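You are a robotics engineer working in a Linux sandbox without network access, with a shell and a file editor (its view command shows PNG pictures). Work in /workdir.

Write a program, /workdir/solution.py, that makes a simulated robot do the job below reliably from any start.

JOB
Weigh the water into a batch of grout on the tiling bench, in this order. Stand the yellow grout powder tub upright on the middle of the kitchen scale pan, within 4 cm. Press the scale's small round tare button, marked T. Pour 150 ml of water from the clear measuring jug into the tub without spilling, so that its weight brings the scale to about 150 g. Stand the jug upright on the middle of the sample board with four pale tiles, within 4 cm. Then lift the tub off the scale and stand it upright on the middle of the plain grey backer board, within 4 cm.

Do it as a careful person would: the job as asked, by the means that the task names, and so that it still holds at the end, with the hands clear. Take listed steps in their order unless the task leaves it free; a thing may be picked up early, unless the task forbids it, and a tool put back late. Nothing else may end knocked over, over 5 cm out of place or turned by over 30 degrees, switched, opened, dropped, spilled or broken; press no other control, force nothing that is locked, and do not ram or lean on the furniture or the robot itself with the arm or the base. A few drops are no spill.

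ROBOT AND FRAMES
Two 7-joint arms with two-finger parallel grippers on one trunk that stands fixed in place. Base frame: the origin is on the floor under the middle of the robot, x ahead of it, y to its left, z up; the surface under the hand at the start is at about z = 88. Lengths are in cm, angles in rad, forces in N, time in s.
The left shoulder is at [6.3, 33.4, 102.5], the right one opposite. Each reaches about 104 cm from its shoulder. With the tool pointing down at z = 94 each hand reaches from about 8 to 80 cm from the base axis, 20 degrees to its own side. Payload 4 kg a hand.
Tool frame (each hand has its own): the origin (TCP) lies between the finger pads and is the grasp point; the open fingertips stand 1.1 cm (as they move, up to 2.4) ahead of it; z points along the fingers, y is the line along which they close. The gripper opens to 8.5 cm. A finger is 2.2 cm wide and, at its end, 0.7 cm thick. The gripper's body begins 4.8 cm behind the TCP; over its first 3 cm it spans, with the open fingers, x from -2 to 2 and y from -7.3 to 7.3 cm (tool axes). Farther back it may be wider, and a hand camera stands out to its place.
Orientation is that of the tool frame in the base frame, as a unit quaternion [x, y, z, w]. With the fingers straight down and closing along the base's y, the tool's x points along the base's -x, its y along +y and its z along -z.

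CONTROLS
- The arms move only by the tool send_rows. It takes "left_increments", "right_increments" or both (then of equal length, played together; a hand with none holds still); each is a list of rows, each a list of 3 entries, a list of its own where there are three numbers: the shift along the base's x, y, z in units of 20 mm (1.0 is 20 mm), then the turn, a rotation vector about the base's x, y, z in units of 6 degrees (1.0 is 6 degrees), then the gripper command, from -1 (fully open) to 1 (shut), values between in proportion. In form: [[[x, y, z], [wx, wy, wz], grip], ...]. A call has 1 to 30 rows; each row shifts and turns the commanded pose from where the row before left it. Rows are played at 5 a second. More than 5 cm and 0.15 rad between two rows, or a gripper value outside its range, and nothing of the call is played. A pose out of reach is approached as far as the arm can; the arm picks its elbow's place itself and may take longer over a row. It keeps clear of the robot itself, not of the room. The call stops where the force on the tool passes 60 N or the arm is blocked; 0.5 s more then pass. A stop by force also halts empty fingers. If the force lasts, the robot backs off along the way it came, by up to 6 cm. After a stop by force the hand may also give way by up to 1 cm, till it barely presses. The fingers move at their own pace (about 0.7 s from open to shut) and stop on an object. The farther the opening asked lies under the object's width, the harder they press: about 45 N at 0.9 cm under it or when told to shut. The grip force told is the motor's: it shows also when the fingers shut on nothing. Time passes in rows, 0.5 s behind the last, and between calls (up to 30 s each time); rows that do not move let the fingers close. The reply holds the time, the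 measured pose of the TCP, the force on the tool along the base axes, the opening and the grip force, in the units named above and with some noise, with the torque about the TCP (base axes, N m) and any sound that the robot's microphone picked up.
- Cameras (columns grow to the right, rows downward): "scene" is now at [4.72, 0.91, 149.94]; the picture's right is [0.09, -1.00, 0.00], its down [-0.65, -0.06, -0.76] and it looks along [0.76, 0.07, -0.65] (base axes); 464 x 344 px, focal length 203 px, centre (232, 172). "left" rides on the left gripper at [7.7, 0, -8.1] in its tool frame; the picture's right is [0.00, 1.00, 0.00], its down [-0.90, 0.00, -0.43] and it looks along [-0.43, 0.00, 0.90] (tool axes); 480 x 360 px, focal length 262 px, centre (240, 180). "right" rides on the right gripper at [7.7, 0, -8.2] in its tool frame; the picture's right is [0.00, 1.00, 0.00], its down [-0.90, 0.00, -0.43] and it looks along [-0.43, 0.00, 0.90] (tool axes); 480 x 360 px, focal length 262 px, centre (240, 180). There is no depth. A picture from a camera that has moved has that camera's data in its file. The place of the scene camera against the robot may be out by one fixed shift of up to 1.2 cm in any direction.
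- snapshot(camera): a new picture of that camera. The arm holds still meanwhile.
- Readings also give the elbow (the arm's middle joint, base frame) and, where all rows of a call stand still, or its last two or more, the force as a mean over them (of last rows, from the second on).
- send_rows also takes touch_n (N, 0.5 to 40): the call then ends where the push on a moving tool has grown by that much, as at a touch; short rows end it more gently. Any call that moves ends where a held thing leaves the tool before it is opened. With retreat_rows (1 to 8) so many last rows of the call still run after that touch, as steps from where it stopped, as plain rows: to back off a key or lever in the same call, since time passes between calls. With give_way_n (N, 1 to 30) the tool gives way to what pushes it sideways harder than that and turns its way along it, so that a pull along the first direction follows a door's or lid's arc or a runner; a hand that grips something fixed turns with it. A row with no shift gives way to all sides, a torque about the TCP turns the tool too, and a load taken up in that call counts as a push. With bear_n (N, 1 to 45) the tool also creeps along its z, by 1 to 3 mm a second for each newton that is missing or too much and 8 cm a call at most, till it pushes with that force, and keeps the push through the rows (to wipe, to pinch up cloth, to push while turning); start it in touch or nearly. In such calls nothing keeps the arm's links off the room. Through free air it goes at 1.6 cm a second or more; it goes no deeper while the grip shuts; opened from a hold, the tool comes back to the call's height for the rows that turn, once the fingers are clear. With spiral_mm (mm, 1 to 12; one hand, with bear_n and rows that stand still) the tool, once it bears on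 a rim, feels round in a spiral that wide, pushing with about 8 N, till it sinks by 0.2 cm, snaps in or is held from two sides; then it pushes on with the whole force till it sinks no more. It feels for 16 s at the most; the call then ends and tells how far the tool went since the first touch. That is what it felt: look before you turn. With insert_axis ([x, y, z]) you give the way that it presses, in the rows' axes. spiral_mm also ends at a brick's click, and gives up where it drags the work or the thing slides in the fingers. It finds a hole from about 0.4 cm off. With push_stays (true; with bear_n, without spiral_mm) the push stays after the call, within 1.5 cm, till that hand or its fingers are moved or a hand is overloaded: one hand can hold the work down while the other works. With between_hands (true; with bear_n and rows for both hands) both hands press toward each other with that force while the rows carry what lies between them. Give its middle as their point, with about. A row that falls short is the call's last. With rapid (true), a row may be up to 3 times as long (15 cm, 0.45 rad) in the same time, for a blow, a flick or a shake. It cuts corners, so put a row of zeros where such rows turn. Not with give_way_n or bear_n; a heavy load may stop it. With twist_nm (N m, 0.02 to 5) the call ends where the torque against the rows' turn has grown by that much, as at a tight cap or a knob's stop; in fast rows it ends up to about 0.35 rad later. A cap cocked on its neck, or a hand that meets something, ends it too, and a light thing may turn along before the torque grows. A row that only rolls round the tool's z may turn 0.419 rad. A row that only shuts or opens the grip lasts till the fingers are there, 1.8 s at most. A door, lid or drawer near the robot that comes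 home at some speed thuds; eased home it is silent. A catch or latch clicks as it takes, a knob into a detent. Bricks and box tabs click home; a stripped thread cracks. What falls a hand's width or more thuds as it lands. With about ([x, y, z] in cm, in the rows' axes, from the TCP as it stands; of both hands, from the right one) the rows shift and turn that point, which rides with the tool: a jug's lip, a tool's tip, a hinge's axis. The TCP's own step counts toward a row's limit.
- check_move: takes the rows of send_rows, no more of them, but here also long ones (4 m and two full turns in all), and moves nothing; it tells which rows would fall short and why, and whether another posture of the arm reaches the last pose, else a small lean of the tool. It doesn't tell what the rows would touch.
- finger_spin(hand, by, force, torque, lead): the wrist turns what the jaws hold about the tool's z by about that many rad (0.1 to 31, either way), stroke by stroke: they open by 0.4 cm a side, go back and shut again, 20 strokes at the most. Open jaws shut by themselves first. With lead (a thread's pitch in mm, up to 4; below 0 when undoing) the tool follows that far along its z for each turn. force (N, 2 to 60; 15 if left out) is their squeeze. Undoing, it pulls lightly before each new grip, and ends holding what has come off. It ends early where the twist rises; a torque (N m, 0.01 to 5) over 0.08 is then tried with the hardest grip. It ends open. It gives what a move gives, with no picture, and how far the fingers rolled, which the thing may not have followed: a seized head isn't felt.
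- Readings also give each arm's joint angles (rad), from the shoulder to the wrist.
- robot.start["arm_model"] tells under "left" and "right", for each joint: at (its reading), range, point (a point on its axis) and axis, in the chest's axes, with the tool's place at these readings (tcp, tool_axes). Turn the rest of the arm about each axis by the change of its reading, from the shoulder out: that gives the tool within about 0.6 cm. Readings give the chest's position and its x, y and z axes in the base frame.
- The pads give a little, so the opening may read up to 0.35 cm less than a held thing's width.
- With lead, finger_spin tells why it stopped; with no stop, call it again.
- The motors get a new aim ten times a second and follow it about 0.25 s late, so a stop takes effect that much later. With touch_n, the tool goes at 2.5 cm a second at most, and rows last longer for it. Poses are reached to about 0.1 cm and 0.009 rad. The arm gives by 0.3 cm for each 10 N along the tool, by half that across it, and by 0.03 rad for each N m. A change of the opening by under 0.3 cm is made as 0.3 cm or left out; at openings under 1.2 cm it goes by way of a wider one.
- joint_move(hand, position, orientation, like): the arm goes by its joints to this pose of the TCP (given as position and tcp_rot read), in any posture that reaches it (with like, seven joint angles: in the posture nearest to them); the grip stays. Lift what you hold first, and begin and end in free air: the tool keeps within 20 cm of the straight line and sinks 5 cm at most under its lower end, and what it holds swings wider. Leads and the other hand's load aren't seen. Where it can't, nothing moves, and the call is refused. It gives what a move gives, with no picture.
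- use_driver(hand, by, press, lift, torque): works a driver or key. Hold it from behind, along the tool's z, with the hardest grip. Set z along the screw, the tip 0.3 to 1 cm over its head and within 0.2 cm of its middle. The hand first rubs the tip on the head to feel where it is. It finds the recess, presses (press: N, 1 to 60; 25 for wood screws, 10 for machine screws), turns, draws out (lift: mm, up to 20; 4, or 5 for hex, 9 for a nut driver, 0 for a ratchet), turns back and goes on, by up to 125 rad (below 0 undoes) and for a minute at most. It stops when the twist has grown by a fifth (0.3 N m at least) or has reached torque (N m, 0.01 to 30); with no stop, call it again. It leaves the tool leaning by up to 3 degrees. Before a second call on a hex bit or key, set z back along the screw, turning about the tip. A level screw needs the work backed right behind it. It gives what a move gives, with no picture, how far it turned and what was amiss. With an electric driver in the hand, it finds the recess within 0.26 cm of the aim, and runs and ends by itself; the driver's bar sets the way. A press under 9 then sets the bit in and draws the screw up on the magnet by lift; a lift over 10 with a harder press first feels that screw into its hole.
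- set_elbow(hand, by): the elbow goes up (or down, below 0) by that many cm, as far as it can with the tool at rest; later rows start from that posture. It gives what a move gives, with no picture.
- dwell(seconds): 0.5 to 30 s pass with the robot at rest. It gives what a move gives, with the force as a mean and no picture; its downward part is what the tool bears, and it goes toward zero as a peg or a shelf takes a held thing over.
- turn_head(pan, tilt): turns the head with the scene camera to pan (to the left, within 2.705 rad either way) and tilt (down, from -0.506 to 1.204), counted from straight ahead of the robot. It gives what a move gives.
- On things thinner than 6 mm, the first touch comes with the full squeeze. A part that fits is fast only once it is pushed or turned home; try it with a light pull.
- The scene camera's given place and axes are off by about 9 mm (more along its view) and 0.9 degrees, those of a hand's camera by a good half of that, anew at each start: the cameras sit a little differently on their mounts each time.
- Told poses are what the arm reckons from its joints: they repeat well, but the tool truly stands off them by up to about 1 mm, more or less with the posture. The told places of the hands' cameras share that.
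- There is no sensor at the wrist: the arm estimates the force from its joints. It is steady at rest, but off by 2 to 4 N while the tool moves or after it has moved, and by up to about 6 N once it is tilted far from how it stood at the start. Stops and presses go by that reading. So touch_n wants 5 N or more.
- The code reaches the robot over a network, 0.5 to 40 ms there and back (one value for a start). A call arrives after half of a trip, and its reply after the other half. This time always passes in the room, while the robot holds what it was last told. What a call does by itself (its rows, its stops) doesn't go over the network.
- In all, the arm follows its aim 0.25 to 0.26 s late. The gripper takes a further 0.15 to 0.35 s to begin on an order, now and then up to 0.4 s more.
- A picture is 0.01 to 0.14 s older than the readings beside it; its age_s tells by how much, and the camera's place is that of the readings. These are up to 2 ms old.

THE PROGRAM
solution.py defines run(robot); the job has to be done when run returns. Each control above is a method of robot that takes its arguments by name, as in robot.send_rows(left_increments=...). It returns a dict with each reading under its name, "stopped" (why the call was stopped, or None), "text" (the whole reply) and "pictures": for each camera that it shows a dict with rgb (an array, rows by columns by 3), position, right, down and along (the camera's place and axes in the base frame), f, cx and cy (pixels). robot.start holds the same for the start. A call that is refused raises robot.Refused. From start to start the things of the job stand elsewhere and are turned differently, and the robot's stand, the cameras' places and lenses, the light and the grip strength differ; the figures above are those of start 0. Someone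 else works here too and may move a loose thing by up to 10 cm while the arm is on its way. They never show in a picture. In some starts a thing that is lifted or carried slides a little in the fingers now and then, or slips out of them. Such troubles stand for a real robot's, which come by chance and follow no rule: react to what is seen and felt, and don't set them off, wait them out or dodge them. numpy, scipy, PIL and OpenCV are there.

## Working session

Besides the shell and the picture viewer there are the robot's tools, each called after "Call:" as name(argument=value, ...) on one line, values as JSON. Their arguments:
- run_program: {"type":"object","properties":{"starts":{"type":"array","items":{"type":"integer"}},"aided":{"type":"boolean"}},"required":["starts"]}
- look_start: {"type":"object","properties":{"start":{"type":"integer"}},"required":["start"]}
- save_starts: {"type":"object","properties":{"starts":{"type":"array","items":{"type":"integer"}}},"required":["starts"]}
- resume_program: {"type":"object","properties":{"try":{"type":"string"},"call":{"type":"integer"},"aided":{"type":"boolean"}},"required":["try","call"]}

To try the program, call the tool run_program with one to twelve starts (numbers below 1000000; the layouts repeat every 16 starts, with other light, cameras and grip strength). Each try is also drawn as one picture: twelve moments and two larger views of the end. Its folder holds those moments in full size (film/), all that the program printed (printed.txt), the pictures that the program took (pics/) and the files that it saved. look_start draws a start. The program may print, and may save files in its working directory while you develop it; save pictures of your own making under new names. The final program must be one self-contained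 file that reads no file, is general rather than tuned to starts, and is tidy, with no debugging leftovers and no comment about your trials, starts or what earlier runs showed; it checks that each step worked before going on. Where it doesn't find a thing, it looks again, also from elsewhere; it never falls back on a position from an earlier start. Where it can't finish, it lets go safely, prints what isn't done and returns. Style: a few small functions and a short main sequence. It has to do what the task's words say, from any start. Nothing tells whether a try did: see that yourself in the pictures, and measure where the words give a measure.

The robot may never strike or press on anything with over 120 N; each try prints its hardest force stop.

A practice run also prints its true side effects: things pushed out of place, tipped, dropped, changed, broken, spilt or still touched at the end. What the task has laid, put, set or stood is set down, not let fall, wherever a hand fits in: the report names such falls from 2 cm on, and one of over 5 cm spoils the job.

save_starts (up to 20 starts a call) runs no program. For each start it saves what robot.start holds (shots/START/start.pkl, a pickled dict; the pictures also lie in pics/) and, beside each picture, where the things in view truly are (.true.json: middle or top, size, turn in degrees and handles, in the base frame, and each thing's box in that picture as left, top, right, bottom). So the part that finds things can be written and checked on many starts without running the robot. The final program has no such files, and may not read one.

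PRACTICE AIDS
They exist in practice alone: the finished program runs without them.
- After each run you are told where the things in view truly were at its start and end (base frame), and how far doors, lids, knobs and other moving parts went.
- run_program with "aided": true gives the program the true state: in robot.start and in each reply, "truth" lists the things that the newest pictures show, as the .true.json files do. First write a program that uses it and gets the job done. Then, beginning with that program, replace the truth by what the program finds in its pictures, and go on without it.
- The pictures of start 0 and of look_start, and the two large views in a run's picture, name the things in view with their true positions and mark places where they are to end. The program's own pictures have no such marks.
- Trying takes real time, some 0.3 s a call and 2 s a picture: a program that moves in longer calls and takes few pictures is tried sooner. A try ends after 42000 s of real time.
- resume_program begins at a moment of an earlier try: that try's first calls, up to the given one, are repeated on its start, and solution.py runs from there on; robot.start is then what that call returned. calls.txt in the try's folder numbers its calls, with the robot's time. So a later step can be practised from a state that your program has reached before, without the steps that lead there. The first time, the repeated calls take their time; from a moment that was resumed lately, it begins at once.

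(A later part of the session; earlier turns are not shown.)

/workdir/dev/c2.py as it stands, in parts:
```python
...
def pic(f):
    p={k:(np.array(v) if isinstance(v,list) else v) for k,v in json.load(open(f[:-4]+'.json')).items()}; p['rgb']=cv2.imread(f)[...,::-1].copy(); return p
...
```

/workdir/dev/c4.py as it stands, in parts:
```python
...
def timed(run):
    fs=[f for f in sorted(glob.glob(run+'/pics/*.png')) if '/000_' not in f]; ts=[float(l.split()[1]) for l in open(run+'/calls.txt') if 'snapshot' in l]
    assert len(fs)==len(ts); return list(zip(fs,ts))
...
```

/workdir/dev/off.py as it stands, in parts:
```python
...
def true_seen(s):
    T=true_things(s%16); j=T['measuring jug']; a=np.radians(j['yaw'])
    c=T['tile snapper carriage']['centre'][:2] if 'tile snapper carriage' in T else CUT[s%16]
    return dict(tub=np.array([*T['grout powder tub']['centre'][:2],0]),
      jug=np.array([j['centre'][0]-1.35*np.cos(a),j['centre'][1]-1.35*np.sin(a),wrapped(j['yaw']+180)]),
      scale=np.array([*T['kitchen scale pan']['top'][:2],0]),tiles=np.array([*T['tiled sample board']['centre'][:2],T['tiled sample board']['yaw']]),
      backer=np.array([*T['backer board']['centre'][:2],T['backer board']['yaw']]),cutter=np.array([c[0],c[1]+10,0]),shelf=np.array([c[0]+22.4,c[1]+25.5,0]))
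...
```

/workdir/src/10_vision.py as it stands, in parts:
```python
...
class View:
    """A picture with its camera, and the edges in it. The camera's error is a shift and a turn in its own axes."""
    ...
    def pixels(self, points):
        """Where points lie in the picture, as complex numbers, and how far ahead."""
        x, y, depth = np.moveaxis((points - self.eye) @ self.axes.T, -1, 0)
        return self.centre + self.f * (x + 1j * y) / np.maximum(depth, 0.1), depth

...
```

```bash
cd /workdir && cat src/40_steps.py
```

```text
# ---------------------------------------------------------------- looking around

def observe(bot, seen, *cameras):
    return set().union(*[notice(bot, seen, camera) for camera in cameras])


def inspect(bot, seen, target, hands=HANDS, **limits):
    """Bring a hand's camera near a point and look; returns the names of the things found."""
    plan = begin(bot, search(bot, view_ways(target, **limits), seen, hands=hands), "look closer")
    go(bot, plan, plan.keys[:2])
    return observe(bot, seen, plan.hand)


def overview(bot, seen, hand):
    """Look over a hand's half of the bench with its camera; returns the names of the things found."""
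    found = inspect(bot, seen, vector(60, 20 * HANDS[hand], BENCH), [hand],
                    yaws=(-20, 20), leans=(20, 30), distances=(52, 60))
    park(bot, hand)
    return found


def survey(bot, seen, *needed):
    """Look over the bench with the hands aside, and from elsewhere till the needed things are found."""
    for hand in HANDS:
        park(bot, hand)
    missing = set(needed) - observe(bot, seen, "scene")
    for hand, side in HANDS.items():
        if missing:
            for name in missing:
                seen.pop(name, None)
            for pan in (0.45 * side, 0):
                bot.call("turn_head", pan=pan, tilt=HEAD_TILT)
                missing -= observe(bot, seen, "scene")
        if missing:
            missing -= overview(bot, seen, hand)
    if missing:
        raise Trouble("could not find the " + " or the ".join(sorted(missing)))


def get_bearings(bot, seen):
    """Find everything, and learn how the cameras sit: the hands' from the fingers, the head's from the hands'."""
    for hand in HANDS:
        views = []
        bot.fingers(hand, OPEN)
        for _ in range(2):
            views.append((View(bot.look(hand), np.zeros(6)), *bot.pose(hand)))
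            park(bot, hand)
        bot.errors[hand] = hand_error(views)
    bot.call("turn_head", pan=0, tilt=HEAD_TILT)
    survey(bot, seen, *LOOKS)
    for name in ("jug", "scale", "tiles", "tub", "backer"):
        if bot.doubts[name] > CLOSE:
            close_look(bot, seen, name)
            for hand in HANDS:
                park(bot, hand)
            view = view_of(bot, "scene")
            known = {thing: seen[thing] for thing in MARKS if bot.doubts[thing] < CLOSE}
            bot.errors["scene"] = head_error(view, sightings(view, seen, MARKS), known)
            view.correct(bot.errors["scene"])
            seen.update({thing: pose for thing, (pose, _) in sightings(view, seen, ("cutter", "shelf")).items()})
    return True


def close_look(bot, seen, name):
    """Look at a thing with a hand's camera, from further places if need be, till its pose is well known."""
    limits = {} if name == "jug" else dict(leans=(20, 42), distances=(38, 46))
    for yaws, hand in (((-70, 70), None), ((-70, -20), "right"), ((20, 70), "left")):
        bot.doubts[name] = 3
        found = name in inspect(bot, seen, placed(seen[name], MARKS[name]), yaws=yaws, **limits)
        if bot.doubts[name] < CLOSE:
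            return
        if hand and not found:
            survey(bot, seen)
            del seen[name]
            overview(bot, seen, hand)
        survey(bot, seen, name)


def changed(before, seen):
    """Whether something has moved too far for a plan to stay good."""
    return any(apart(before[name], seen[name]) > 3 for name in MARKS)


# ---------------------------------------------------------------- handling

def take_hold(bot, seen, plan, name, opening, width):
    """Close in on a thing, looking on the way, and grip it; returns whether the hand has it."""
    plan.opening, plan.width, plan.sunk, reached = opening, width, 0, 0
    bot.fingers(plan.hand, opening)
    for step in (2.5, 1.2):
        found = name in observe(bot, seen, "scene", plan.hand)
        if not found or changed(plan.seen, seen) or abs(wrapped(seen[name][2] - plan.seen[name][2])) > 15:
            break
        refresh(plan)
        reached += 1
        if go(bot, plan, plan.keys[reached - 1:reached + 1], step, touch_n=15) and not settle_for(bot, plan):
            break
    else:
        bot.fingers(plan.hand, 0)
        if gripping(bot, plan):
            bot.held, bot.plan = name, plan
            return True
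        bot.fingers(plan.hand, opening)
    move(bot, plan, plan.keys[:reached][::-1])
    return False


def settle_for(bot, plan):
    """After a touch just short of the grip, as at a leaning tub, ease off and grip there; returns whether it may."""
    short = bot.pose(plan.hand)[0] - tool_poses(plan.keys[2], plan.offset, plan.frame)[0]
    back = plan.keys[1, :3] - plan.keys[2, :3]
    if np.linalg.norm(short) > 2.2:
        return False
    plan.keys[2, :3] += short + 0.5 * back / np.linalg.norm(back)
    return not move(bot, plan, plan.keys[2])


def gripping(bot, plan):
    return plan.width[0] < bot.last[plan.hand + "_opening"] < plan.width[1]


def empty(bot, plan):
    return bot.last[plan.hand + "_opening"] <= EMPTY


def well_held(bot, plan):
    """Whether the load still sits in the fingers as it was taken."""
    slid, lean = slip_of(view_of(bot, plan.hand), bot, plan)
    plan.sunk = max(0, slid) + 0.1 * lean if gripping(bot, plan) else 3.5
    return gripping(bot, plan) and slid < 1.1 and lean < 9


def carry(bot, seen, plan, keys, step=2.0):
    """Carry the load in short legs; returns whether it got there well held and with nothing else moved."""
    dense = between(keys, step, 5)[0]
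    for leg in np.array_split(dense, 1 + len(dense) // 5):
        stopped = move(bot, plan, leg)
        if not well_held(bot, plan) or stopped:
            return False
        observe(bot, seen, "scene")
        if changed(plan.seen, seen):
            return False
    return True


def lift(bot, seen, plan):
    return carry(bot, seen, plan, plan.keys[2:4], 1.4)


def level_key(bot, seen, plan):
    """The nearest key of the carrying path at which the load would stand on one level."""
    keys = np.vstack([plan.keys[3], between(plan.keys[3:-3], 1, 3)[0]])
    feet = keys[:, :3] - rotate(turned(keys[:, 3]), ABOVE_FOOT[bot.held])
    uneven = np.ptp(floor_at(seen, feet[:, None] + rotate(turned(np.arange(0, 360, 30)), [5.8, 0, 0])), axis=1)
    away = np.linalg.norm(tool_poses(keys, plan.offset, plan.frame)[0] - bot.pose(plan.hand)[0], axis=1)
    return keys[np.argmin(away + 100 * (uneven + keys[:, 4]))]


def set_down(bot, plan, key, height):
    """Bring the load to a key, clear of the boards even if it has slid, and lower it by a height or till it touches."""
    up = np.array([0, 0, 1.0, 0, 0])
    sideways = apart(tool_poses(key, plan.offset, plan.frame)[0], bot.pose(plan.hand)[0]) > 1.5
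    rise = sideways * np.clip(1.5 * plan.sunk - 0.5, 0, 3)
    above, put = key + rise * up, key - height * up
    near = np.minimum(put + (plan.sunk + 1) * up, above)
    if rise > 0.5 and not empty(bot, plan):
        bot.shift(plan.hand, [0, 0, rise])
    if not empty(bot, plan):
        move(bot, plan, [above], touch_n=20)
    if not empty(bot, plan) and not go(bot, plan, np.array([above, near]), 0.5, touch_n=20):
        go(bot, plan, np.array([near, put]), 0.3, touch_n=10)


def let_go(bot, seen, plan, key=None):
    """Set the load down under a key, or at the nearest level place, open the fingers and draw back."""
    hand, name = plan.hand, bot.held
    key = level_key(bot, seen, plan) if key is None else key
    foot = key[:3] - rotate(turned(key[3]), ABOVE_FOOT[name])
    set_down(bot, plan, key, foot[2] - floor_at(seen, foot))
    if not empty(bot, plan):
        bot.fingers(hand, min(plan.opening, 3.2))
    seen[name], bot.doubts[name], bot.held = vector(*foot[:2], key[3] if name == "jug" else 0), CLOSE, None
    p, R = bot.pose(hand)
    turn = turned(bearing((R @ plan.frame.T)[:, 0]) - plan.keys[-3, 3])
    bot.play(hand, bot.rows(hand, p + rotate(turn, plan.keys[-2:, :3] - plan.keys[-3, :3]), [R, R]))
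    observe(bot, seen, hand)


def deliver(bot, seen, plan, first):
    """Carry the load from a key of its plan to the goal and set it down, or earlier if there is trouble."""
    arrived = first is not None and carry(bot, seen, plan, plan.keys[first:-3])
    if arrived:
        observe(bot, seen, plan.hand)
        arrived = not changed(plan.seen, seen)
    if arrived:
        refresh(plan)
    let_go(bot, seen, plan, plan.keys[-4] if arrived else None)


def grip_jug(bot, seen, pouring):
    """Take the jug by its handle; returns the plan, or None if that failed or the jug had to be turned first."""
    hands = ["left"] if pouring else HANDS
    close_look(bot, seen, "jug")
    survey(bot, seen)
    plans = search(bot, jug_ways(seen, pouring), seen, "jug", hands)
    if not plans or plans[0].safety < 1.5:
        better = search(bot, jug_ways(seen, pouring, any_yaw=True), seen, "jug", hands)
        if better and (not plans or better[0].safety > plans[0].safety + 0.7):
            turn_jug(bot, seen, better[0].keys[2, 3])
            return None
    if pouring:
        inspect(bot, seen, placed(seen["scale"], DISPLAY_AT, TOPS["scale"]), ["right"], yaws=(55, 110), leans=(32, 48),
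                distances=(23, 36), keep_right=seen["scale"][1] - 12)
        plans = search(bot, jug_ways(seen, pouring), seen, "jug", hands)
    plan = begin(bot, plans, "carry the jug")
    return plan if take_hold(bot, seen, plan, "jug", 2.8, (0.6, 1.35)) else None


def turn_jug(bot, seen, yaw):
    """Turn the jug where it stands, by its handle."""
    plan = begin(bot, search(bot, turn_ways(seen, yaw), seen, "jug"), "turn the jug")
    if take_hold(bot, seen, plan, "jug", 6, (1.5, 3)):
        bot.held, seen["jug"] = None, vector(*seen["jug"][:2], yaw)
        go(bot, plan, plan.keys[2:4], 2, 4)
        bot.fingers(plan.hand, 5)
        move(bot, plan, plan.keys[4])


def read_scale(bot, seen):
    return weight(View(bot.look("right"), bot.errors["right"]), seen)


def tilt(bot, seen, plan, pitch, step=3.0):
    """Tilt the jug over the tub to a pitch; returns why it was stopped, or None."""
    pitches = np.linspace(plan.pitch, pitch, 2 + int(abs(pitch - plan.pitch) / step))[1:]
    p, R = tool_poses(pour_key(seen["tub"], plan.keys[5, 3], np.append(plan.pitch, pitches)), plan.offset, plan.frame)
    plan.pitch = pitch
    return bot.play(plan.hand, bot.rows(plan.hand, p[1:], R[1:], start=(p[0], R[0])))


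def trickle(bot, seen, plan, grams):
    """Tilt on, ever more slowly, till the water on its way makes up the weight; returns whether it did."""
    history, unread = [(bot.last["time"], grams)], 0
    while gripping(bot, plan) and unread < 4 and plan.pitch < LAST_PITCH:
        flow = max(0, grams - history[-3:][0][1]) / max(0.8, history[-1][0] - history[-3:][0][0])
        if grams + 0.2 * flow > WATER - 5:
            return True
        step = np.clip((WATER - grams - 1.8 * flow) / 70, 0.25 if flow < 3 else 0, 2 if grams < 3 else 1)
        if tilt(bot, seen, plan, plan.pitch + (0 if unread else step)):
            break
        reading = read_scale(bot, seen)
        unread = unread + 1 if reading is None else 0
        if reading is not None:
            grams = reading
            history.append((bot.last["time"], grams))
    return False


def pour(bot, seen, plan):
    """Pour by the scale's display and bring the jug upright again; returns the last reading, or None."""
    observe(bot, seen, "right")
    plan.pitch, resume, going = 0, FIRST_PITCH, not changed(plan.seen, seen)
    grams = read_scale(bot, seen)
    for _ in range(5):
        if not going or grams is None or grams > WATER - LEEWAY:
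            break
        going = not tilt(bot, seen, plan, resume) and trickle(bot, seen, plan, grams)
        resume = plan.pitch - 1
        tilt(bot, seen, plan, plan.pitch - 9)
        bot.call("dwell", seconds=0.8)
        grams = read_scale(bot, seen)
    tilt(bot, seen, plan, 0, 4)
    return grams


# ---------------------------------------------------------------- the steps
# Each makes one attempt and returns whether its aim is seen to be reached.

def stand_tub(bot, seen, goal):
    survey(bot, seen, "tub", goal)
    if apart(seen["tub"], seen[goal]) < CENTRED:
        return True
    if bot.doubts["jug"] > CLOSE:
        close_look(bot, seen, "jug")
        survey(bot, seen)
    plan = begin(bot, search(bot, tub_ways(seen, goal), seen, "tub"), "move the tub")
    if take_hold(bot, seen, plan, "tub", 3.6, (0.56, 1.8)):
        deliver(bot, seen, plan, 3 if lift(bot, seen, plan) else None)
    return False


def tare(bot, seen):
    if not stand_tub(bot, seen, "scale"):
        return False
    plan = begin(bot, search(bot, button_ways(seen), seen, hands=["right"]), "press the tare button")
    bot.fingers("right", 0)
    for reached in range(2):
        if "scale" not in observe(bot, seen, "right") or changed(plan.seen, seen):
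            break
        refresh(plan)
        go(bot, plan, plan.keys[reached:reached + 2])
    else:
        bot.shift("right", [0, 0, -1])
        bot.play("right", [[[0, 0, -0.075], [0, 0, 0], 1]] * 8, touch_n=10)
    move(bot, plan, plan.keys[:reached + 1][::-1])
    return read_scale(bot, seen) in range(-3, 4)


def add_water(bot, seen):
    plan = stand_tub(bot, seen, "scale") and grip_jug(bot, seen, True)
    if not plan:
        return False
    ready = lift(bot, seen, plan) and carry(bot, seen, plan, plan.keys[3:6])
    grams = pour(bot, seen, plan) if ready else None
    poured = grams is not None and grams > WATER - LEEWAY
    if poured:
        print(f"The scale shows {grams} g" + (", which is too much." if grams > 1.1 * WATER else "."))
    deliver(bot, seen, plan, 9 if poured else None)
    return poured


def stand_jug(bot, seen):
    survey(bot, seen, "jug", "tiles")
    if apart(seen["jug"], seen["tiles"]) < CENTRED:
        return True
    plan = grip_jug(bot, seen, False)
    if plan:
        deliver(bot, seen, plan, 3 if lift(bot, seen, plan) else None)
    return False


def achieve(bot, seen, step, *goal):
    """Repeat a step till it has worked; returns None, or why it has not."""
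    for _ in range(ATTEMPTS):
        why = "it is not seen to be done"
        try:
            if step(bot, seen, *goal):
                return None
        except (Trouble, bot.robot.Refused) as trouble:
            why = str(trouble)
            if bot.held:
                let_go(bot, seen, bot.plan)
    return why


def run(robot):
    bot, seen = Bot(robot), {}
    steps = [("find the things", get_bearings),
             ("stand the tub on the scale", stand_tub, "scale"),
             ("tare the scale", tare),
             ("pour the water", add_water),
             ("stand the jug on the sample board", stand_jug),
             ("stand the tub on the backer board", stand_tub, "backer"),
             ("leave the jug on the sample board", stand_jug)]
    for index, (what, *step) in enumerate(steps):
        why = achieve(bot, seen, *step)
        if why:
            print(f"Could not {what}: {why}. Not done:", "; ".join(each[0] for each in steps[index:]))
            break
    for hand in HANDS:
        park(bot, hand)
```

```bash
cd /workdir && cat src/00_head.py && cat src/15_read.py && cat dev/c2.py && cat dev/c4.py && ls runs/016_start1020 runs/016_start1020/pics | head -40 && ls runs/016_start1020/pics | wc -l
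```

```text
"""Weigh 150 g of water into the grout tub. Lengths are in cm, yaw and pitch in degrees."""
from itertools import product
from types import SimpleNamespace

import cv2
import numpy as np
from scipy.optimize import least_squares
from scipy.spatial.transform import Rotation

BENCH, CARRY = 88.0, 92.8
TOPS = {"scale": 89.8, "tiles": 90.0, "backer": 89.2}
OUTLINES = {"scale": ((-12.8, 9.2), (-8.5, 8.5)), "tiles": ((-16, 16), (-11, 11)), "backer": ((-15, 15), (-11, 11))}
BUTTON_TOP = 90.1
SHELF_UNDER, SHELF_TOP = 117.3, 119.5
TUB_HEIGHT, TUB_RIM, TUB_FOOT = 12.0, 6.0, 4.75
JUG_HEIGHT, JUG_RIM, JUG_FOOT, JUG_LIP, JUG_BAR = 14.5, 5.85, 4.5, 7.3, 9.4
DISPLAY_AT, BUTTON_AT = (-10.4, 0.2), (-10.4, -5.5)  # from the middle of the pan
ABOVE_FOOT = {"tub": (0, 0, 0), "jug": (JUG_LIP, 0, JUG_HEIGHT)}  # the points that the keys of a plan move
WATER, LEEWAY = 150, 6  # g
FIRST_PITCH, LAST_PITCH = 36, 92  # of the jug while it pours
CLOSE = 0.6  # the most that a close look is off
CENTRED = 2.5
OPEN, EMPTY = 8.5, 0.2  # the widest opening of the fingers, and that of shut ones which hold nothing
ATTEMPTS = 12
HEAD_TILT = 0.85  # rad
HANDS = {"left": 1, "right": -1}


class Trouble(Exception):
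    """A step could not be done."""


def turned(yaw, pitch=0.0):
    """Rotation matrices for a yaw about z after a pitch about y; takes arrays too."""
    angles = np.stack(np.broadcast_arrays(yaw, pitch), -1)
    matrices = Rotation.from_euler("ZY", angles.reshape(-1, 2), degrees=True).as_matrix()
    return matrices.reshape(*angles.shape[:-1], 3, 3)


def tool_frame(yaw, lean, flipped=False):
    """The tool leaning from straight down toward a yaw, with its camera on top unless flipped."""
    sign = np.where(flipped, -1.0, 1.0)
    return turned(yaw, -np.asarray(lean)) * np.stack([sign, -sign, -np.ones_like(sign)], -1)[..., None, :]


def vector(*parts):
    return np.stack(np.broadcast_arrays(*parts), -1).astype(float)


def rotate(R, v):
    return (R @ np.asarray(v, float)[..., None])[..., 0]


def placed(pose, points, z=0.0):
    """Points given in the axes of a thing at pose (x, y, yaw), in the base frame."""
    points = np.asarray(points, float)
    if points.shape[-1] == 2:
        points = vector(points[..., 0], points[..., 1], 0)
    return points @ turned(pose[2]).T + [pose[0], pose[1], z]


def wrapped(angle, period=360):
    return (angle + period / 2) % period - period / 2


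def bearing(v):
    return np.degrees(np.arctan2(v[1], v[0]))


def apart(a, b):
    return np.hypot(a[0] - b[0], a[1] - b[1])


def floor_at(seen, places):
    """The height at which the tub or the jug stands at places."""
    places = np.asarray(places)
    height = np.full(places.shape[:-1], BENCH)
    for name in TOPS.keys() & seen.keys():
        x, y = np.moveaxis((places[..., :2] - seen[name][:2]) @ turned(seen[name][2])[:2, :2], -1, 0)
        (x0, x1), (y0, y1) = OUTLINES[name]
        height = np.where((x0 < x) & (x < x1) & (y0 < y) & (y < y1), TOPS[name], height)
    return height




# The display's digits, its "g" and its minus, side by side.
GLYPHS = np.array([[".:+#".find(mark) for mark in row.replace(" ", "")] for row in (
    "........ ........ ........ ........ ........ ........ ........ ........ ........ ........ ...:.... ........",
    "..++#+.. ..:++:.. .:++#+:. .:+##+:. ....+#:. .++++++. ..:+#+:. :++++++: .:++++:. .:++#+.. .+##++#+ ........",
    ".+#::#+. .++##:.. .##::#+. .##::##. ...:##:. .#+::::. .+#+:#+. .::::+#: .#+::+#. .+#::#+. :#+..+#+ ........",
    ".#+..+#. .:.+#:.. :+:..+#. .::..+#: ..:++#:. .#+..... .#+..... .....++. :#+..+#: :#:..+#. :#:..:#+ ........",
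    ":#:..:#: ...+#:.. .....+#. .....++. ..+::#:. .#+:::.. :#:..... ....:#:. .++..++. :#:..:#: :#:..:#+ ........",
    ":#:..:#: ...+#:.. ....+#:. ...+#+:. .:+.:#:. :#####+. :##+##+. ...:#+.. ..####:. :#+..+#: :#:..:#+ ........",
    ":#:..:#: ...+#:.. ...+#+.. ...:+#:. :+:.:#:. .::..+#: :#+..+#: ...+#... .++::++. .+#++##: :#+..+#+ ...:++:.",
    ":#:..:#: ...+#:.. ..+#:... .....+#: +#::+#+: .....:#+ :#:..:#: ..:#+... :#:..:#: ..::.:#: .+##++#+ ...+##+.",
    ".#+..+#. ...+#:.. .+#:.... :+:..:#: +++++##+ .::..:#: .#+..:#: ..:#:... :#:..:#+ .....+#. .....:#+ ........",
    ".+#::#+. .::+#+:. :##::::. :##::##: ....:#:. :##::##: .+#::##. ..+#:... :#+::+#: .+#::#+. .+:..+#: ........",
    "..+##+.. .++++++: :++++++: .:+##+:. ....:+:. .:+##+:. ..+##+:. ..++:... .:++++:. .:+#++.. .:#++#+. ........",
    "........ ........ ........ ........ ........ ........ ........ ........ ........ ........ ...::... ........",
)]).reshape(12, 12, 8).transpose(1, 0, 2).reshape(12, -1)


def normalised(rows):
    rows = rows - rows.mean(-1, keepdims=True)
    return rows / (np.linalg.norm(rows, axis=-1, keepdims=True) + 1e-6)


def weight(view, seen):
    """The grams on the scale's display, or None if it can't be read."""
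    def likeness(right, down, size):
        cell = (lattice(range(12), range(8)) - [5.5, 3.5]) / 8 + [down, right]
        spots = DISPLAY_AT - size * cell + lattice(*[np.arange(-0.24, 0.25, 0.06)] * 2)[:, None]
        ink = -np.exp(view.sample(view.light, view.pixels(placed(pose, spots, TOPS["scale"]))[0]))
        return (normalised(ink) @ normalised(GLYPHS).T).max(0)

    pose = climb(lambda poses, slack: view.match(scale_model, poses * [1, 1, 0], turned(poses[:, 2]), slack)[0],
                 seen["scale"], (1.2, 1.2, 3), 1.5)
    readings = []
    for sign, count, size in ((1, 1, 1.235), (1, 2, 1.235), (1, 3, 1.148), (-1, 1, 1.235)):
        first = 0.3 * (sign < 0) - count / 2 - 0.33
        digits = np.array([likeness(first + place, -0.18, size)[:10] for place in range(count)])
        minus = likeness(first - 0.9, -0.18, size)[11] if sign < 0 else 1
        sureness = min(minus, *digits.max(1), likeness(first + count + 0.55, 0.15, size)[10])
        readings.append((sureness, sign * int("".join(map(str, digits.argmax(1))))))
    sureness, grams = max(readings)
    return grams if sureness > 0.7 else None
exec(open('dev/off.py').read())
import itertools
def pic(f):
    p={k:(np.array(v) if isinstance(v,list) else v) for k,v in json.load(open(f[:-4]+'.json')).items()}; p['rgb']=cv2.imread(f)[...,::-1].copy(); return p
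ims=[]
for run in sorted(glob.glob(sys.argv[1]+'*')):
    fs=[f for f in sorted(glob.glob(run+'/pics/*.png')) if '/000_' not in f]; cams=[f.split('_')[-1][0] for f in fs]
    groups=[list(g) for _,g in itertools.groupby(range(len(fs)),key=lambda i:cams[i])]; g=max(groups,key=len)
    seen=true_seen(int(run.split('start')[1])); seen['tub']=seen['scale'].copy()
    W=[weight(View(pic(fs[i]),np.zeros(6)),seen) for i in g]
    v=View(pic(fs[g[-1]]),np.zeros(6)); sc=locate(v,'scale',seen)[0]; tub=locate(v,'tub',{**seen,'scale':sc})[0]
    print(run[-4:],'tub off pan middle %.1f'%apart(sc,tub),'| first',W[1],'last',W[-7:])
    print('    ',''.join(c if not g[0]<i<=g[-1] else '' for i,c in enumerate(c if i!=g[0] else '#' for i,c in enumerate(cams))))
    im=cv2.imread(fs[g[-1]])[:260,60:]; cv2.putText(im,run[-4:],(3,18),0,0.6,(0,255,255),2); ims.append(im)
while len(ims)%4: ims.append(ims[0]*0)
cv2.imwrite('dev/m2.png',np.vstack([np.hstack(ims[i:i+4]) for i in range(0,len(ims),4)]))
exec(open('dev/c2.py').read().split('ims=[]')[0])
def crop(f,seen,label=''):
    p=pic(f); v=View(p,np.zeros(6)); rate=lambda P,s:v.match(scale_model,P*[1,1,0],turned(P[:,2]),s)[0]
    sc=climb(rate,seen['scale'],(2,2,3),2)
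    pts=placed(sc,np.array(DISPLAY_AT)-(lattice(range(60),range(140))-[30,70])/18,TOPS['scale']); px,d=v.pixels(pts); px=px.reshape(60,140)
    if d.min()<2 or v.sample(v.clear,px).mean()<0.5: return None
    im=np.vstack([np.zeros((16,140,3),np.uint8),cv2.remap(p['rgb'][...,::-1].copy(),px.real.astype('f'),px.imag.astype('f'),cv2.INTER_CUBIC)])
    cv2.putText(im,label,(2,12),0,0.42,(0,255,255)); return im
def timed(run):
    fs=[f for f in sorted(glob.glob(run+'/pics/*.png')) if '/000_' not in f]; ts=[float(l.split()[1]) for l in open(run+'/calls.txt') if 'snapshot' in l]
    assert len(fs)==len(ts); return list(zip(fs,ts))
if __name__=='__main__' and len(sys.argv)>1:
    run=sys.argv[1]; seen=true_seen(int(run.split('start')[1])); out=[]
    for f,t in timed(run):
        if 60<t<150 or t>236:
            im=crop(f,seen,f"{t:.0f}s {f.split('_')[-1][:-4]}")
            if im is not None: out.append(im)
    while len(out)%10: out.append(out[0]*0)
    cv2.imwrite('dev/m2.png',np.vstack([np.hstack(out[i:i+10]) for i in range(0,len(out),10)]))
runs/016_start1020:
calls.txt
film
film.png
pics
printed.txt
solution.py

runs/016_start1020/pics:
000_left.json
000_left.png
000_right.json
000_right.png
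000_scene.json
000_scene.png
002_left.json
002_left.png
005_left.json
005_left.png
007_right.json
007_right.png
010_right.json
010_right.png
012_scene.json
012_scene.png
017_right.json
017_right.png
022_scene.json
022_scene.png
027_left.json
027_left.png
032_scene.json
032_scene.png
037_left.json
037_left.png
039_scene.json
039_scene.png
044_left.json
044_left.png
049_scene.json
242
```

```bash
cd /workdir && cat src/10_vision.py
```

```text
# ---------------------------------------------------------------- seeing
# A model is a list of (kind of edge, weight, polyline) in a thing's own axes, for an eye at given places.
# "line" is any edge or streak; the other kinds are colours, which lie to the left of their polyline.
# "faint" kinds leave harsh edges out, since clear plastic makes none.

def stroke(*corners, parts=8):
    corners = np.stack(np.broadcast_arrays(*corners)).astype(float)
    points = [np.linspace(a, b, parts, endpoint=False) for a, b in zip(corners, corners[1:])]
    return np.moveaxis(np.concatenate([*points, corners[-1:]]), 0, -2)


def oblong(xs, ys, z, parts=8):
    return stroke(*[(xs[i], ys[j], z) for i, j in ((0, 0), (1, 0), (1, 1), (0, 1), (0, 0))], parts=parts)


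def arc(radius, first, last, z, parts=24):
    angle = np.radians(np.linspace(first, last, parts + 1, axis=-1))
    return vector(radius * np.cos(angle), radius * np.sin(angle), z)


def cup_outline(eye, foot, rim, height):
    """The outline of a tapered cup: part of its rim, part of its foot and its two sides."""
    toward = bearing(eye.T)
    half = np.degrees(np.arccos(np.minimum((foot + (rim - foot) * eye[:, 2] / height) / np.hypot(*eye.T[:2]), 1)))
    top = arc(rim, toward + half, toward - half + 360 * (eye[:, 2] > height), height)
    bottom = arc(foot, toward - half, toward + half, 0, 8)
    open_view = (half > 0)[:, None]
    sides = [(bottom[:, -1], top[:, 0]), (top[:, -1], bottom[:, 0])]
    return top, bottom, *(stroke(a, np.where(open_view, b, a)) for a, b in sides)


def tub_model(eye):
    return [("yellow", 1, line) for line in cup_outline(eye, TUB_FOOT, TUB_RIM, TUB_HEIGHT)]


def jug_body(eye, gap=0):
    outline = cup_outline(eye, JUG_FOOT, JUG_RIM, JUG_HEIGHT)
    return ([("faint line", 1, line) for line in (arc(JUG_RIM, gap, 360 - gap, JUG_HEIGHT, 30), *outline[1:])]
            + [("faint grey", 1, line) for line in outline])


HANDLE = stroke((-5.8, 0, 13), (-8.3, 0, 13), (-9.4, 0, 12.3), (-9.5, 0, 10.5), (-9.35, 0, 7), (-9.15, 0, 3.2), parts=3)
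SPOUT = stroke((4.5, -3.95, 14.5), (6.95, -0.95, 14.5), (7.35, 0, 14.5), (6.95, 0.95, 14.5), (4.5, 3.95, 14.5), parts=3)


def jug_model(eye):
    along = np.gradient(HANDLE, axis=0)
    thick, wide = np.cross(along / np.linalg.norm(along, axis=1, keepdims=True), [0, 0.42, 0]), np.array([0, 1.05, 0])
    across = np.cross(eye[:, None] - HANDLE, along)
    angle = np.arctan2((across * thick).sum(-1), across @ wide)[..., None]
    edge = np.sin(angle) * thick + np.cos(angle) * wide
    return [*jug_body(eye, 45), ("line", 2.5, SPOUT), ("line", 1.5, HANDLE + edge), ("line", 1.5, HANDLE - edge)]


def scale_model(eye):
    display = oblong((-1.3, 1.3), (-3.15, 3.15), TOPS["scale"], 4) + [*DISPLAY_AT, 0]
    button = arc(0.92, 0, 360, BUTTON_TOP, 10) + [*BUTTON_AT, 0]
    return [("green", 4, display), ("line", 2, display), ("line", 4, button),
            ("line", 1, oblong(*OUTLINES["scale"], TOPS["scale"]))]


def tiles_model(eye):
    z = TOPS["tiles"]
    return [("pale", 1, oblong((-15.1, 15.1), (-10.1, 10.1), z)),
            ("line", 1, stroke((-14, 0, z), (14, 0, z))), ("line", 1, stroke((0, -9, z), (0, 9, z)))]


def backer_model(eye):
    z = TOPS["backer"]
    return [("pale", 1, oblong(*OUTLINES["backer"], z)),
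            ("no line", 0.5, stroke((-12, 0, z), (12, 0, z))), ("no line", 0.5, stroke((0, -8, z), (0, 8, z)))]


def cutter_model(eye):
    return [("red", 1, stroke((8.4, -0.6, 89.5), (-10.2, -0.6, 89), (-10.2, -22, 88.5)))]


def shelf_model(eye):
    return [("blue", 1, stroke((19, -3.3, 135), (19, -3.3, SHELF_TOP), (4, -3.3, SHELF_TOP), (4, -30, SHELF_TOP)))]


def slope_of(image):
    return np.gradient(image, axis=1) + 1j * np.gradient(image, axis=0)


class View:
    """A picture with its camera, and the edges in it. The camera's error is a shift and a turn in its own axes."""

    def __init__(self, picture, error):
        self.told = np.array([picture[key] for key in ("position", "right", "down", "along")], float)
        self.f, self.centre = picture["f"], picture["cx"] - 0.5 + 1j * (picture["cy"] - 0.5)
        r, g, b = np.log(np.moveaxis(np.asarray(picture["rgb"], np.float32), -1, 0) + 12)
        self.tones = {"yellow": (np.minimum(r, g) - b) / 0.45, "pale": b / 0.35, "green": (g - r) / 0.06,
                      "red": (r - g) / 0.5, "blue": (b - r) / 0.35, "faint grey": (b - r) / 0.09}
        self.light = (r + g + 2 * b) / 4
        self.slope = slope_of(cv2.GaussianBlur(self.light, (0, 0), 0.9))
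        self.clear, self.fields = np.ones(r.shape, np.float32), {}
        self.correct(error)

    def correct(self, error):
        self.eye = self.told[0] + error[:3] @ self.told[1:]
        self.axes = Rotation.from_rotvec(error[3:], degrees=True).as_matrix() @ self.told[1:]

    def pixels(self, points):
        """Where points lie in the picture, as complex numbers, and how far ahead."""
        x, y, depth = np.moveaxis((points - self.eye) @ self.axes.T, -1, 0)
        return self.centre + self.f * (x + 1j * y) / np.maximum(depth, 0.1), depth

    def sample(self, image, pixels):
        return cv2.remap(image, pixels.real.astype(np.float32), pixels.imag.astype(np.float32), cv2.INTER_LINEAR)

    def hide(self, points):
        """Leave out the part of the picture that a convex body covers."""
        pixels, depth = self.pixels(points)
        corners = vector(pixels.real, pixels.imag)[depth > 1].astype(np.int32)
        if len(corners):
            cv2.fillConvexPoly(self.clear, cv2.convexHull(corners), 0)

    def edges(self, kind, blur):
        """The edges' strength and direction as complex numbers; for lines the angle is doubled."""
        blur = 1.5 ** max(0, round(np.log(blur) / np.log(1.5)))
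        if (kind, blur) not in self.fields:
            if "line" in kind:
                slope = self.slope ** 2 / (abs(self.slope) ** 2 + (1.5 * np.median(abs(self.slope))) ** 2)
                slope = slope * (1 + 0.7 * blur)
            else:
                slope = slope_of(self.tones[kind]) * 2.5 * blur
            if "faint" in kind:
                slope = slope / (1 + (cv2.dilate(abs(self.slope), np.ones((5, 5))) / 0.2) ** 4)
            field = cv2.GaussianBlur(np.dstack([slope.real, slope.imag]).astype(np.float32), (0, 0), blur)
            self.fields[kind, blur] = field / np.sqrt(1 + (field ** 2).sum(-1, keepdims=True))
        return self.fields[kind, blur]

    def match(self, model, p, R, slack):
        """How well a model fits at many poses, give or take slack cm, and what share of it is in sight."""
        fit = sight = facing = whole = 1e-6
        for kind, weight, line in model(rotate(np.swapaxes(R, 1, 2), self.eye - p)):
            pixels, depth = self.pixels(p[:, None] + line @ np.swapaxes(R, 1, 2))
            middle, step = (pixels[:, 1:] + pixels[:, :-1]) / 2, np.diff(pixels)
            length = weight * np.linalg.norm(np.diff(line, axis=-2), axis=-1)
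            across = np.minimum(weight * abs(step * depth[:, 1:]) / self.f, length)
            shown = across * self.sample(self.clear, middle) * (depth[:, 1:] > 2)
            field = self.edges(kind.replace("no ", ""), 0.6 * slack * self.f / max(8, np.median(depth)))
            left = -1j * step / (abs(step) + 1e-9)
            value = (self.sample(field, middle) @ [1, 1j] * left.conj() ** (2 if "line" in kind else 1)).real
            fit = fit + (shown * (0.6 - 2 * abs(value) if kind == "no line" else value)).sum(1)
            sight, facing, whole = sight + shown.sum(1), facing + across.sum(1), whole + length.sum(-1)
        return fit / np.sqrt(sight * whole), sight / facing


def lattice(*axes):
    return np.stack(np.meshgrid(*axes, indexing="ij"), -1).reshape(-1, len(axes)).astype(float)


def climb(rate, start, steps, slack):
    """Refine parameters on ever finer grids; rate(parameters, slack) rates many at once."""
    for part in (0.5, 0.5, 0.25, 0.25, 0.12, 0.06):
        trials = start + part * lattice(*[(-step, 0, step) if step else (0,) for step in steps])
        start = trials[np.argmax(rate(trials, max(0.12, part * slack)))]
    return start


# For each thing: its model, the yaws to try, the step of the search in cm and the least fit that counts.
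LOOKS = {"tub": (tub_model, [0], 2, 0.25), "jug": (jug_model, range(0, 360, 12), 1, 0.27),
         "tiles": (tiles_model, range(0, 180, 10), 2.5, 0.4), "scale": (scale_model, range(-40, 41, 10), 1, 0.4),
         "backer": (backer_model, range(0, 180, 10), 2.5, 0.4),
         "cutter": (cutter_model, [0], 2.5, 0.5), "shelf": (shelf_model, [0], 2.5, 0.5)}
# The middle of what shows best of each loose thing.
MARKS = {"tub": (0, 0, 95), "jug": (0, 0, 97), "scale": (-7, -1, 90), "tiles": (0, 0, 90), "backer": (0, 0, 89)}


def locate(view, name, seen):
    """The pose (x, y, yaw) at which a thing fits a view best, the fit and the share in sight.

    A thing seen before is sought near that place. It counts as moved if it fits better elsewhere
    and enough of the two places is in sight."""
    model, yaws, step, least = LOOKS[name]

    def match(poses, slack, model=model):
        z = floor_at(seen, poses) if name in ABOVE_FOOT else 0
        return view.match(model, vector(*poses.T[:2], z), turned(poses[:, 2]), slack)

    def refined(start):
        pose = climb(lambda poses, slack: match(poses, slack)[0], start, (step, step, 10 * (len(yaws) > 1)), step)
        return pose, *np.ravel(match(pose[None], 0.2 * step))

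    xs, ys = np.arange(28, 96, step), np.arange(-62, 62, step)
    if name in seen:
        xs, ys = (middle + np.arange(-12, 12.1, step) for middle in seen[name][:2])
    rough = [(0, jug_body)] if name == "jug" else [(yaw, model) for yaw in yaws]
    fits = np.max([match(lattice(xs, ys, [yaw]), step, shape)[0] for yaw, shape in rough], 0).reshape(len(xs), len(ys))
    peaks = np.where(fits == cv2.dilate(fits, np.ones((3, 3))), fits, -1)
    found, near = [], np.array([-0.4, 0, 0.4]) * step
    for i, j in zip(*np.unravel_index(np.argsort(-peaks, None)[:5], peaks.shape)):
        trials = lattice(xs[i] + near, ys[j] + near, yaws)
        found.append(refined(trials[np.argmax(match(trials, 0.6 * step)[0])]))
    x, y, _ = max(found, key=lambda each: each[1])[0]
    trials = lattice([x], [y], np.linspace(yaws[0], yaws[-1], 2 * len(yaws) - 1))
    found.append(refined(trials[np.argmax(match(trials, 0.3 * step)[0])]))
    pose, fit, sight = max(found, key=lambda each: each[1])
    if name in seen:
        stayed = refined(seen[name])
        if fit < max(least + 0.06, stayed[1] + (0.02 if sight > 0.85 else 0.12)) or sight + stayed[2] < 0.95:
            return stayed
    return pose, fit, sight


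def hide_robot(view, bot, camera):
    """Leave the arms and the camera's own fingers out of a picture."""
    for hand in HANDS.keys() - {camera}:
        balls = bot.balls(hand)
        discs = balls[:, None, :3] + balls[:, None, 3:] * (arc(1.05, 0, 360, 0, 12) @ view.axes)
        for disc in (*discs, *np.concatenate([discs[:6], discs[1:7]], 1), np.vstack([discs[6], discs[12]])):
            view.hide(disc)
    if camera in HANDS:
        (p, R), half = bot.pose(camera), bot.last[camera + "_opening"] / 2
        tip = 2.6 - 1.3 * (half / 4.25) ** 3
        for side in (1, -1):
            finger = lattice((-1.3, 1.4), (half - 0.25, half + 1.7), (tip - 5, tip))
            link = np.vstack([lattice((-1.4, 2), (half - 0.2, half + 2.6), [tip - 4.6]),
                              lattice((-1.4, 2), (0.5, 7.5), [-7.5])])
            for part in (finger, link):
                view.hide(p + (part * [1, side, 1]) @ R.T)


def hide_tub(view, foot):
    view.hide(foot + np.vstack([arc(TUB_FOOT + 0.4, 0, 360, 0), arc(TUB_RIM + 0.5, 0, 360, TUB_HEIGHT + 0.3)]))


def open_fingers_model(eye):
    """The edges of the open fingers and their pads, in the tool frame."""
    pad = oblong((4.3, 4.83), (-2.65, 0.75), 1.1, 6)[:, [2, 0, 1]]
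    back = stroke((1.1, 4.83, 0.75), (1.1, 5.05, 0.75), (1.1, 6.0, -1.05), parts=5)
    face = stroke((1.1, 4.3, 0.75), (-1.1, 4.3, 0.75), (-1.1, 4.3, -2.65), parts=6)
    return [("line", 1, line * [1, side, 1]) for line in (pad, back, face) for side in (1, -1)]


def hand_error(views):
    """How a hand's camera sits off its told place, from views of its open fingers with their tool poses."""
    def rate(shifts, slack):
        fits = [view.match(open_fingers_model, p - shifts @ view.axes, R[None], slack / 2)[0] for view, p, R in views]
        return np.mean(fits, 0) - 0.025 * (shifts ** 2).sum(1)

    trials = lattice(*[np.arange(-1, 1.1, 0.2)] * 3)
    return np.append(climb(rate, trials[np.argmax(rate(trials, 0.3))], (0.2, 0.2, 0.2), 0.2), [0, 0, 0])


def head_error(view, sighted, known):
    """How the head's camera sits off its told place, from where it sights things and where they are known to be."""
    def marks(poses):
        return np.reshape([placed(poses[name], MARKS[name]) for name in known if name in sighted], (-1, 3))

    def misfit(error):
        view.correct(error)
        miss = view.pixels(marks(known))[0] - pixels
        return np.concatenate([miss.real, miss.imag, error / [0.8, 0.8, 1, 0.6, 0.6, 0.6]])

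    pixels = view.pixels(marks({name: pose for name, (pose, _) in sighted.items()}))[0]
    return least_squares(misfit, np.zeros(6), loss="soft_l1").x


def view_of(bot, camera):
    view = View(bot.look(camera), bot.errors[camera])
    hide_robot(view, bot, camera)
    return view


def sightings(view, seen, names):
    """The things that a view shows, each with its pose and with how many cm that may be off."""
    found, seen = {}, dict(seen)
    for name in names:
        pose, fit, sight = locate(view, name, seen)
        ray = view.eye - placed(pose, MARKS.get(name, (0, 0, BENCH)))
        doubt = (0.1 + 1.6 * np.linalg.norm(ray) / view.f) * np.linalg.norm(ray) / max(ray[2], 1) / sight
        if fit > LOOKS[name][3] and sight > 0.4 and doubt < 2.8:
            found[name], seen[name] = (pose, doubt), pose
        if name == "tub" and name in seen:
            hide_tub(view, vector(*seen[name][:2], floor_at(seen, seen[name])))
        if name in TOPS and name in seen:
            view.hide(placed(seen[name], oblong(*OUTLINES[name], TOPS[name], 1)))
    return found


def notice(bot, seen, camera):
    """Take a picture and note what it tells better than was known; returns the names of the things found."""
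    view = view_of(bot, camera)
    if bot.held == "tub":
        hide_tub(view, load_pose(bot, bot.plan)[0])
    found = sightings(view, seen, [name for name in LOOKS if name != bot.held and (name in MARKS or name not in seen)])
    for name, (pose, doubt) in found.items():
        doubt += 0.2 * (camera == "scene")
        moved = name not in seen or apart(pose, seen[name]) > 0.8 + 1.2 * doubt and (camera == "scene" or doubt < 1.4)
        if moved or doubt < max(CLOSE, bot.doubts[name]):
            seen[name], bot.doubts[name] = pose, doubt
    return set(found)


def load_pose(bot, plan):
    """Where the foot of the load would be, and how turned, if it sat in the fingers as planned."""
    p, R = bot.pose(plan.hand)
    R = R @ plan.frame.T
    return p - R @ (plan.offset + ABOVE_FOOT[bot.held]), R


# How a load may sit off in the fingers: down, sideways and ahead in cm, then roll, pitch and yaw.
SLIPS = {"tub": (np.arange(-0.4, 4.1, 0.4), (-0.4, 0, 0.4), np.arange(-0.4, 1.3, 0.4), [0], [0], [0]),
         "jug": (np.arange(-0.4, 2.5, 0.4), [0], [0], range(-12, 13, 4), (0, 4, 8), (-3, 0, 3))}


def slip_of(view, bot, plan):
    """How far the load is seen to have slid down in the fingers, and by how many degrees it leans."""
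    (foot, R), (tcp, tool) = load_pose(bot, plan), bot.pose(plan.hand)

    def rate(slips, slack):
        turn = Rotation.from_rotvec(slips[:, 3:] @ R.T, degrees=True).as_matrix()
        feet = tcp + rotate(turn, foot - tcp + slips[:, :3] @ [-R[:, 2], tool[:, 1], R[:, 0]])
        unlikely = abs(slips) @ [0.015, 0.02, 0.02, 0.002, 0.003, 0.005]
        return view.match(LOOKS[bot.held][0], feet, turn @ R, 0.3)[0] - unlikely

    trials = lattice(*SLIPS[bot.held])
    slip = climb(rate, trials[np.argmax(rate(trials, 0.3))], [np.ptp(values[:2]) for values in SLIPS[bot.held]], 0.3)
    return slip[0], np.hypot(*slip[3:5])
```

```bash
cd /workdir && cat dev/off.py && cat > dev/l1.py <<'EOF'
exec(open('dev/c4.py').read().split("if __name__")[0])
run=sys.argv[1]; st=int(run.split('start')[1]); seen=true_seen(st)
T=timed(run)
for f,t in T:
    cam=f.split('_')[-1][:-4]
    if cam=='scene': continue
    p=pic(f); v=View(p,np.zeros(6))
    o=[]
    for nm,pos,z in (('jug0',seen['jug'],88),('tiles',seen['tiles'],90)):
        px,d=v.pixels(np.array([pos[0],pos[1],z+6.]))
        ray=v.eye-[pos[0],pos[1],z+6]
        if d>5 and 20<px.real<460 and 20<px.imag<340: o.append(f"{nm} d={d:.0f} elev={np.degrees(np.arctan2(ray[2],np.hypot(*ray[:2]))):.0f}")
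    if o: print(f.split('/')[-1],f'{t:.0f}',o)
EOF
python dev/l1.py runs/016_start1020
```

```text
import sys,json,pickle,time,glob
for f in sorted(glob.glob('src/*.py')): exec(compile(open(f).read(),f,'exec'))
np.set_printoptions(precision=2,suppress=True,linewidth=170)
def true_things(s):
    T={}
    for c in ('scene','left','right'):
        for t in json.load(open(f'shots/{s}/pics/000_{c}.true.json'))['things']: T[t['name']]=t
    return T
CUT={0:(59.6,-48),5:(49.6,-58),8:(49.6,-48),10:(49.6,-58),15:(49.6,-48)}
def true_seen(s):
    T=true_things(s%16); j=T['measuring jug']; a=np.radians(j['yaw'])
    c=T['tile snapper carriage']['centre'][:2] if 'tile snapper carriage' in T else CUT[s%16]
    return dict(tub=np.array([*T['grout powder tub']['centre'][:2],0]),
      jug=np.array([j['centre'][0]-1.35*np.cos(a),j['centre'][1]-1.35*np.sin(a),wrapped(j['yaw']+180)]),
      scale=np.array([*T['kitchen scale pan']['top'][:2],0]),tiles=np.array([*T['tiled sample board']['centre'][:2],T['tiled sample board']['yaw']]),
      backer=np.array([*T['backer board']['centre'][:2],T['backer board']['yaw']]),cutter=np.array([c[0],c[1]+10,0]),shelf=np.array([c[0]+22.4,c[1]+25.5,0]))
class Fake:
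    def __init__(s,st):
        s.arms={h:Arm(st,h) for h in HANDS}; s.random=np.random.default_rng(0)
        s.q={h:s.arms[h].posture(np.array([[36,58*HANDS[h],126.]]),tool_frame(np.array([25.*HANDS[h]]),np.array([25.])),np.array([False]))[0][0] for h in HANDS}
    def joints(s,h): return s.q[h]
    def other(s,h): return 'left' if h=='right' else 'right'
    def balls(s,h): return s.arms[h].balls(s.q[h][None])[0]
002_left.png 1 ['jug0 d=40 elev=61', 'tiles d=37 elev=52']
005_left.png 8 ['tiles d=41 elev=61']
007_right.png 9 ['jug0 d=42 elev=54']
017_right.png 26 ['jug0 d=35 elev=71', 'tiles d=38 elev=39']
027_left.png 41 ['jug0 d=30 elev=66']
089_left.png 114 ['jug0 d=23 elev=50']
100_right.png 134 ['jug0 d=44 elev=24', 'tiles d=58 elev=14']
108_right.png 142 ['jug0 d=45 elev=23', 'tiles d=58 elev=14']
117_right.png 160 ['jug0 d=35 elev=74']
126_left.png 179 ['jug0 d=33 elev=58', 'tiles d=37 elev=34']
129_left.png 184 ['jug0 d=27 elev=50', 'tiles d=31 elev=26']
145_right.png 215 ['jug0 d=34 elev=69', 'tiles d=36 elev=38']
160_left.png 248 ['jug0 d=30 elev=48']
163_left.png 254 ['jug0 d=20 elev=42']
167_left.png 261 ['jug0 d=17 elev=56']
246_left.png 306 ['tiles d=16 elev=54']
248_left.png 307 ['tiles d=16 elev=54']
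254_left.png 315 ['jug0 d=45 elev=30', 'tiles d=29 elev=52']
268_right.png 350 ['jug0 d=28 elev=64']
```

```bash
cd /workdir && python - <<'EOF'
import cv2,numpy as np
r='runs/016_start1020/pics/'
ims=[cv2.resize(cv2.imread(r+n),None,fx=1.6,fy=1.6,interpolation=cv2.INTER_CUBIC) for n in ('163_left.png','167_left.png','246_left.png','254_left.png')]
cv2.imwrite('dev/m2.png',np.vstack([np.hstack(ims[:2]),np.hstack(ims[2:])]))
EOF
```

```text
(no output)
```

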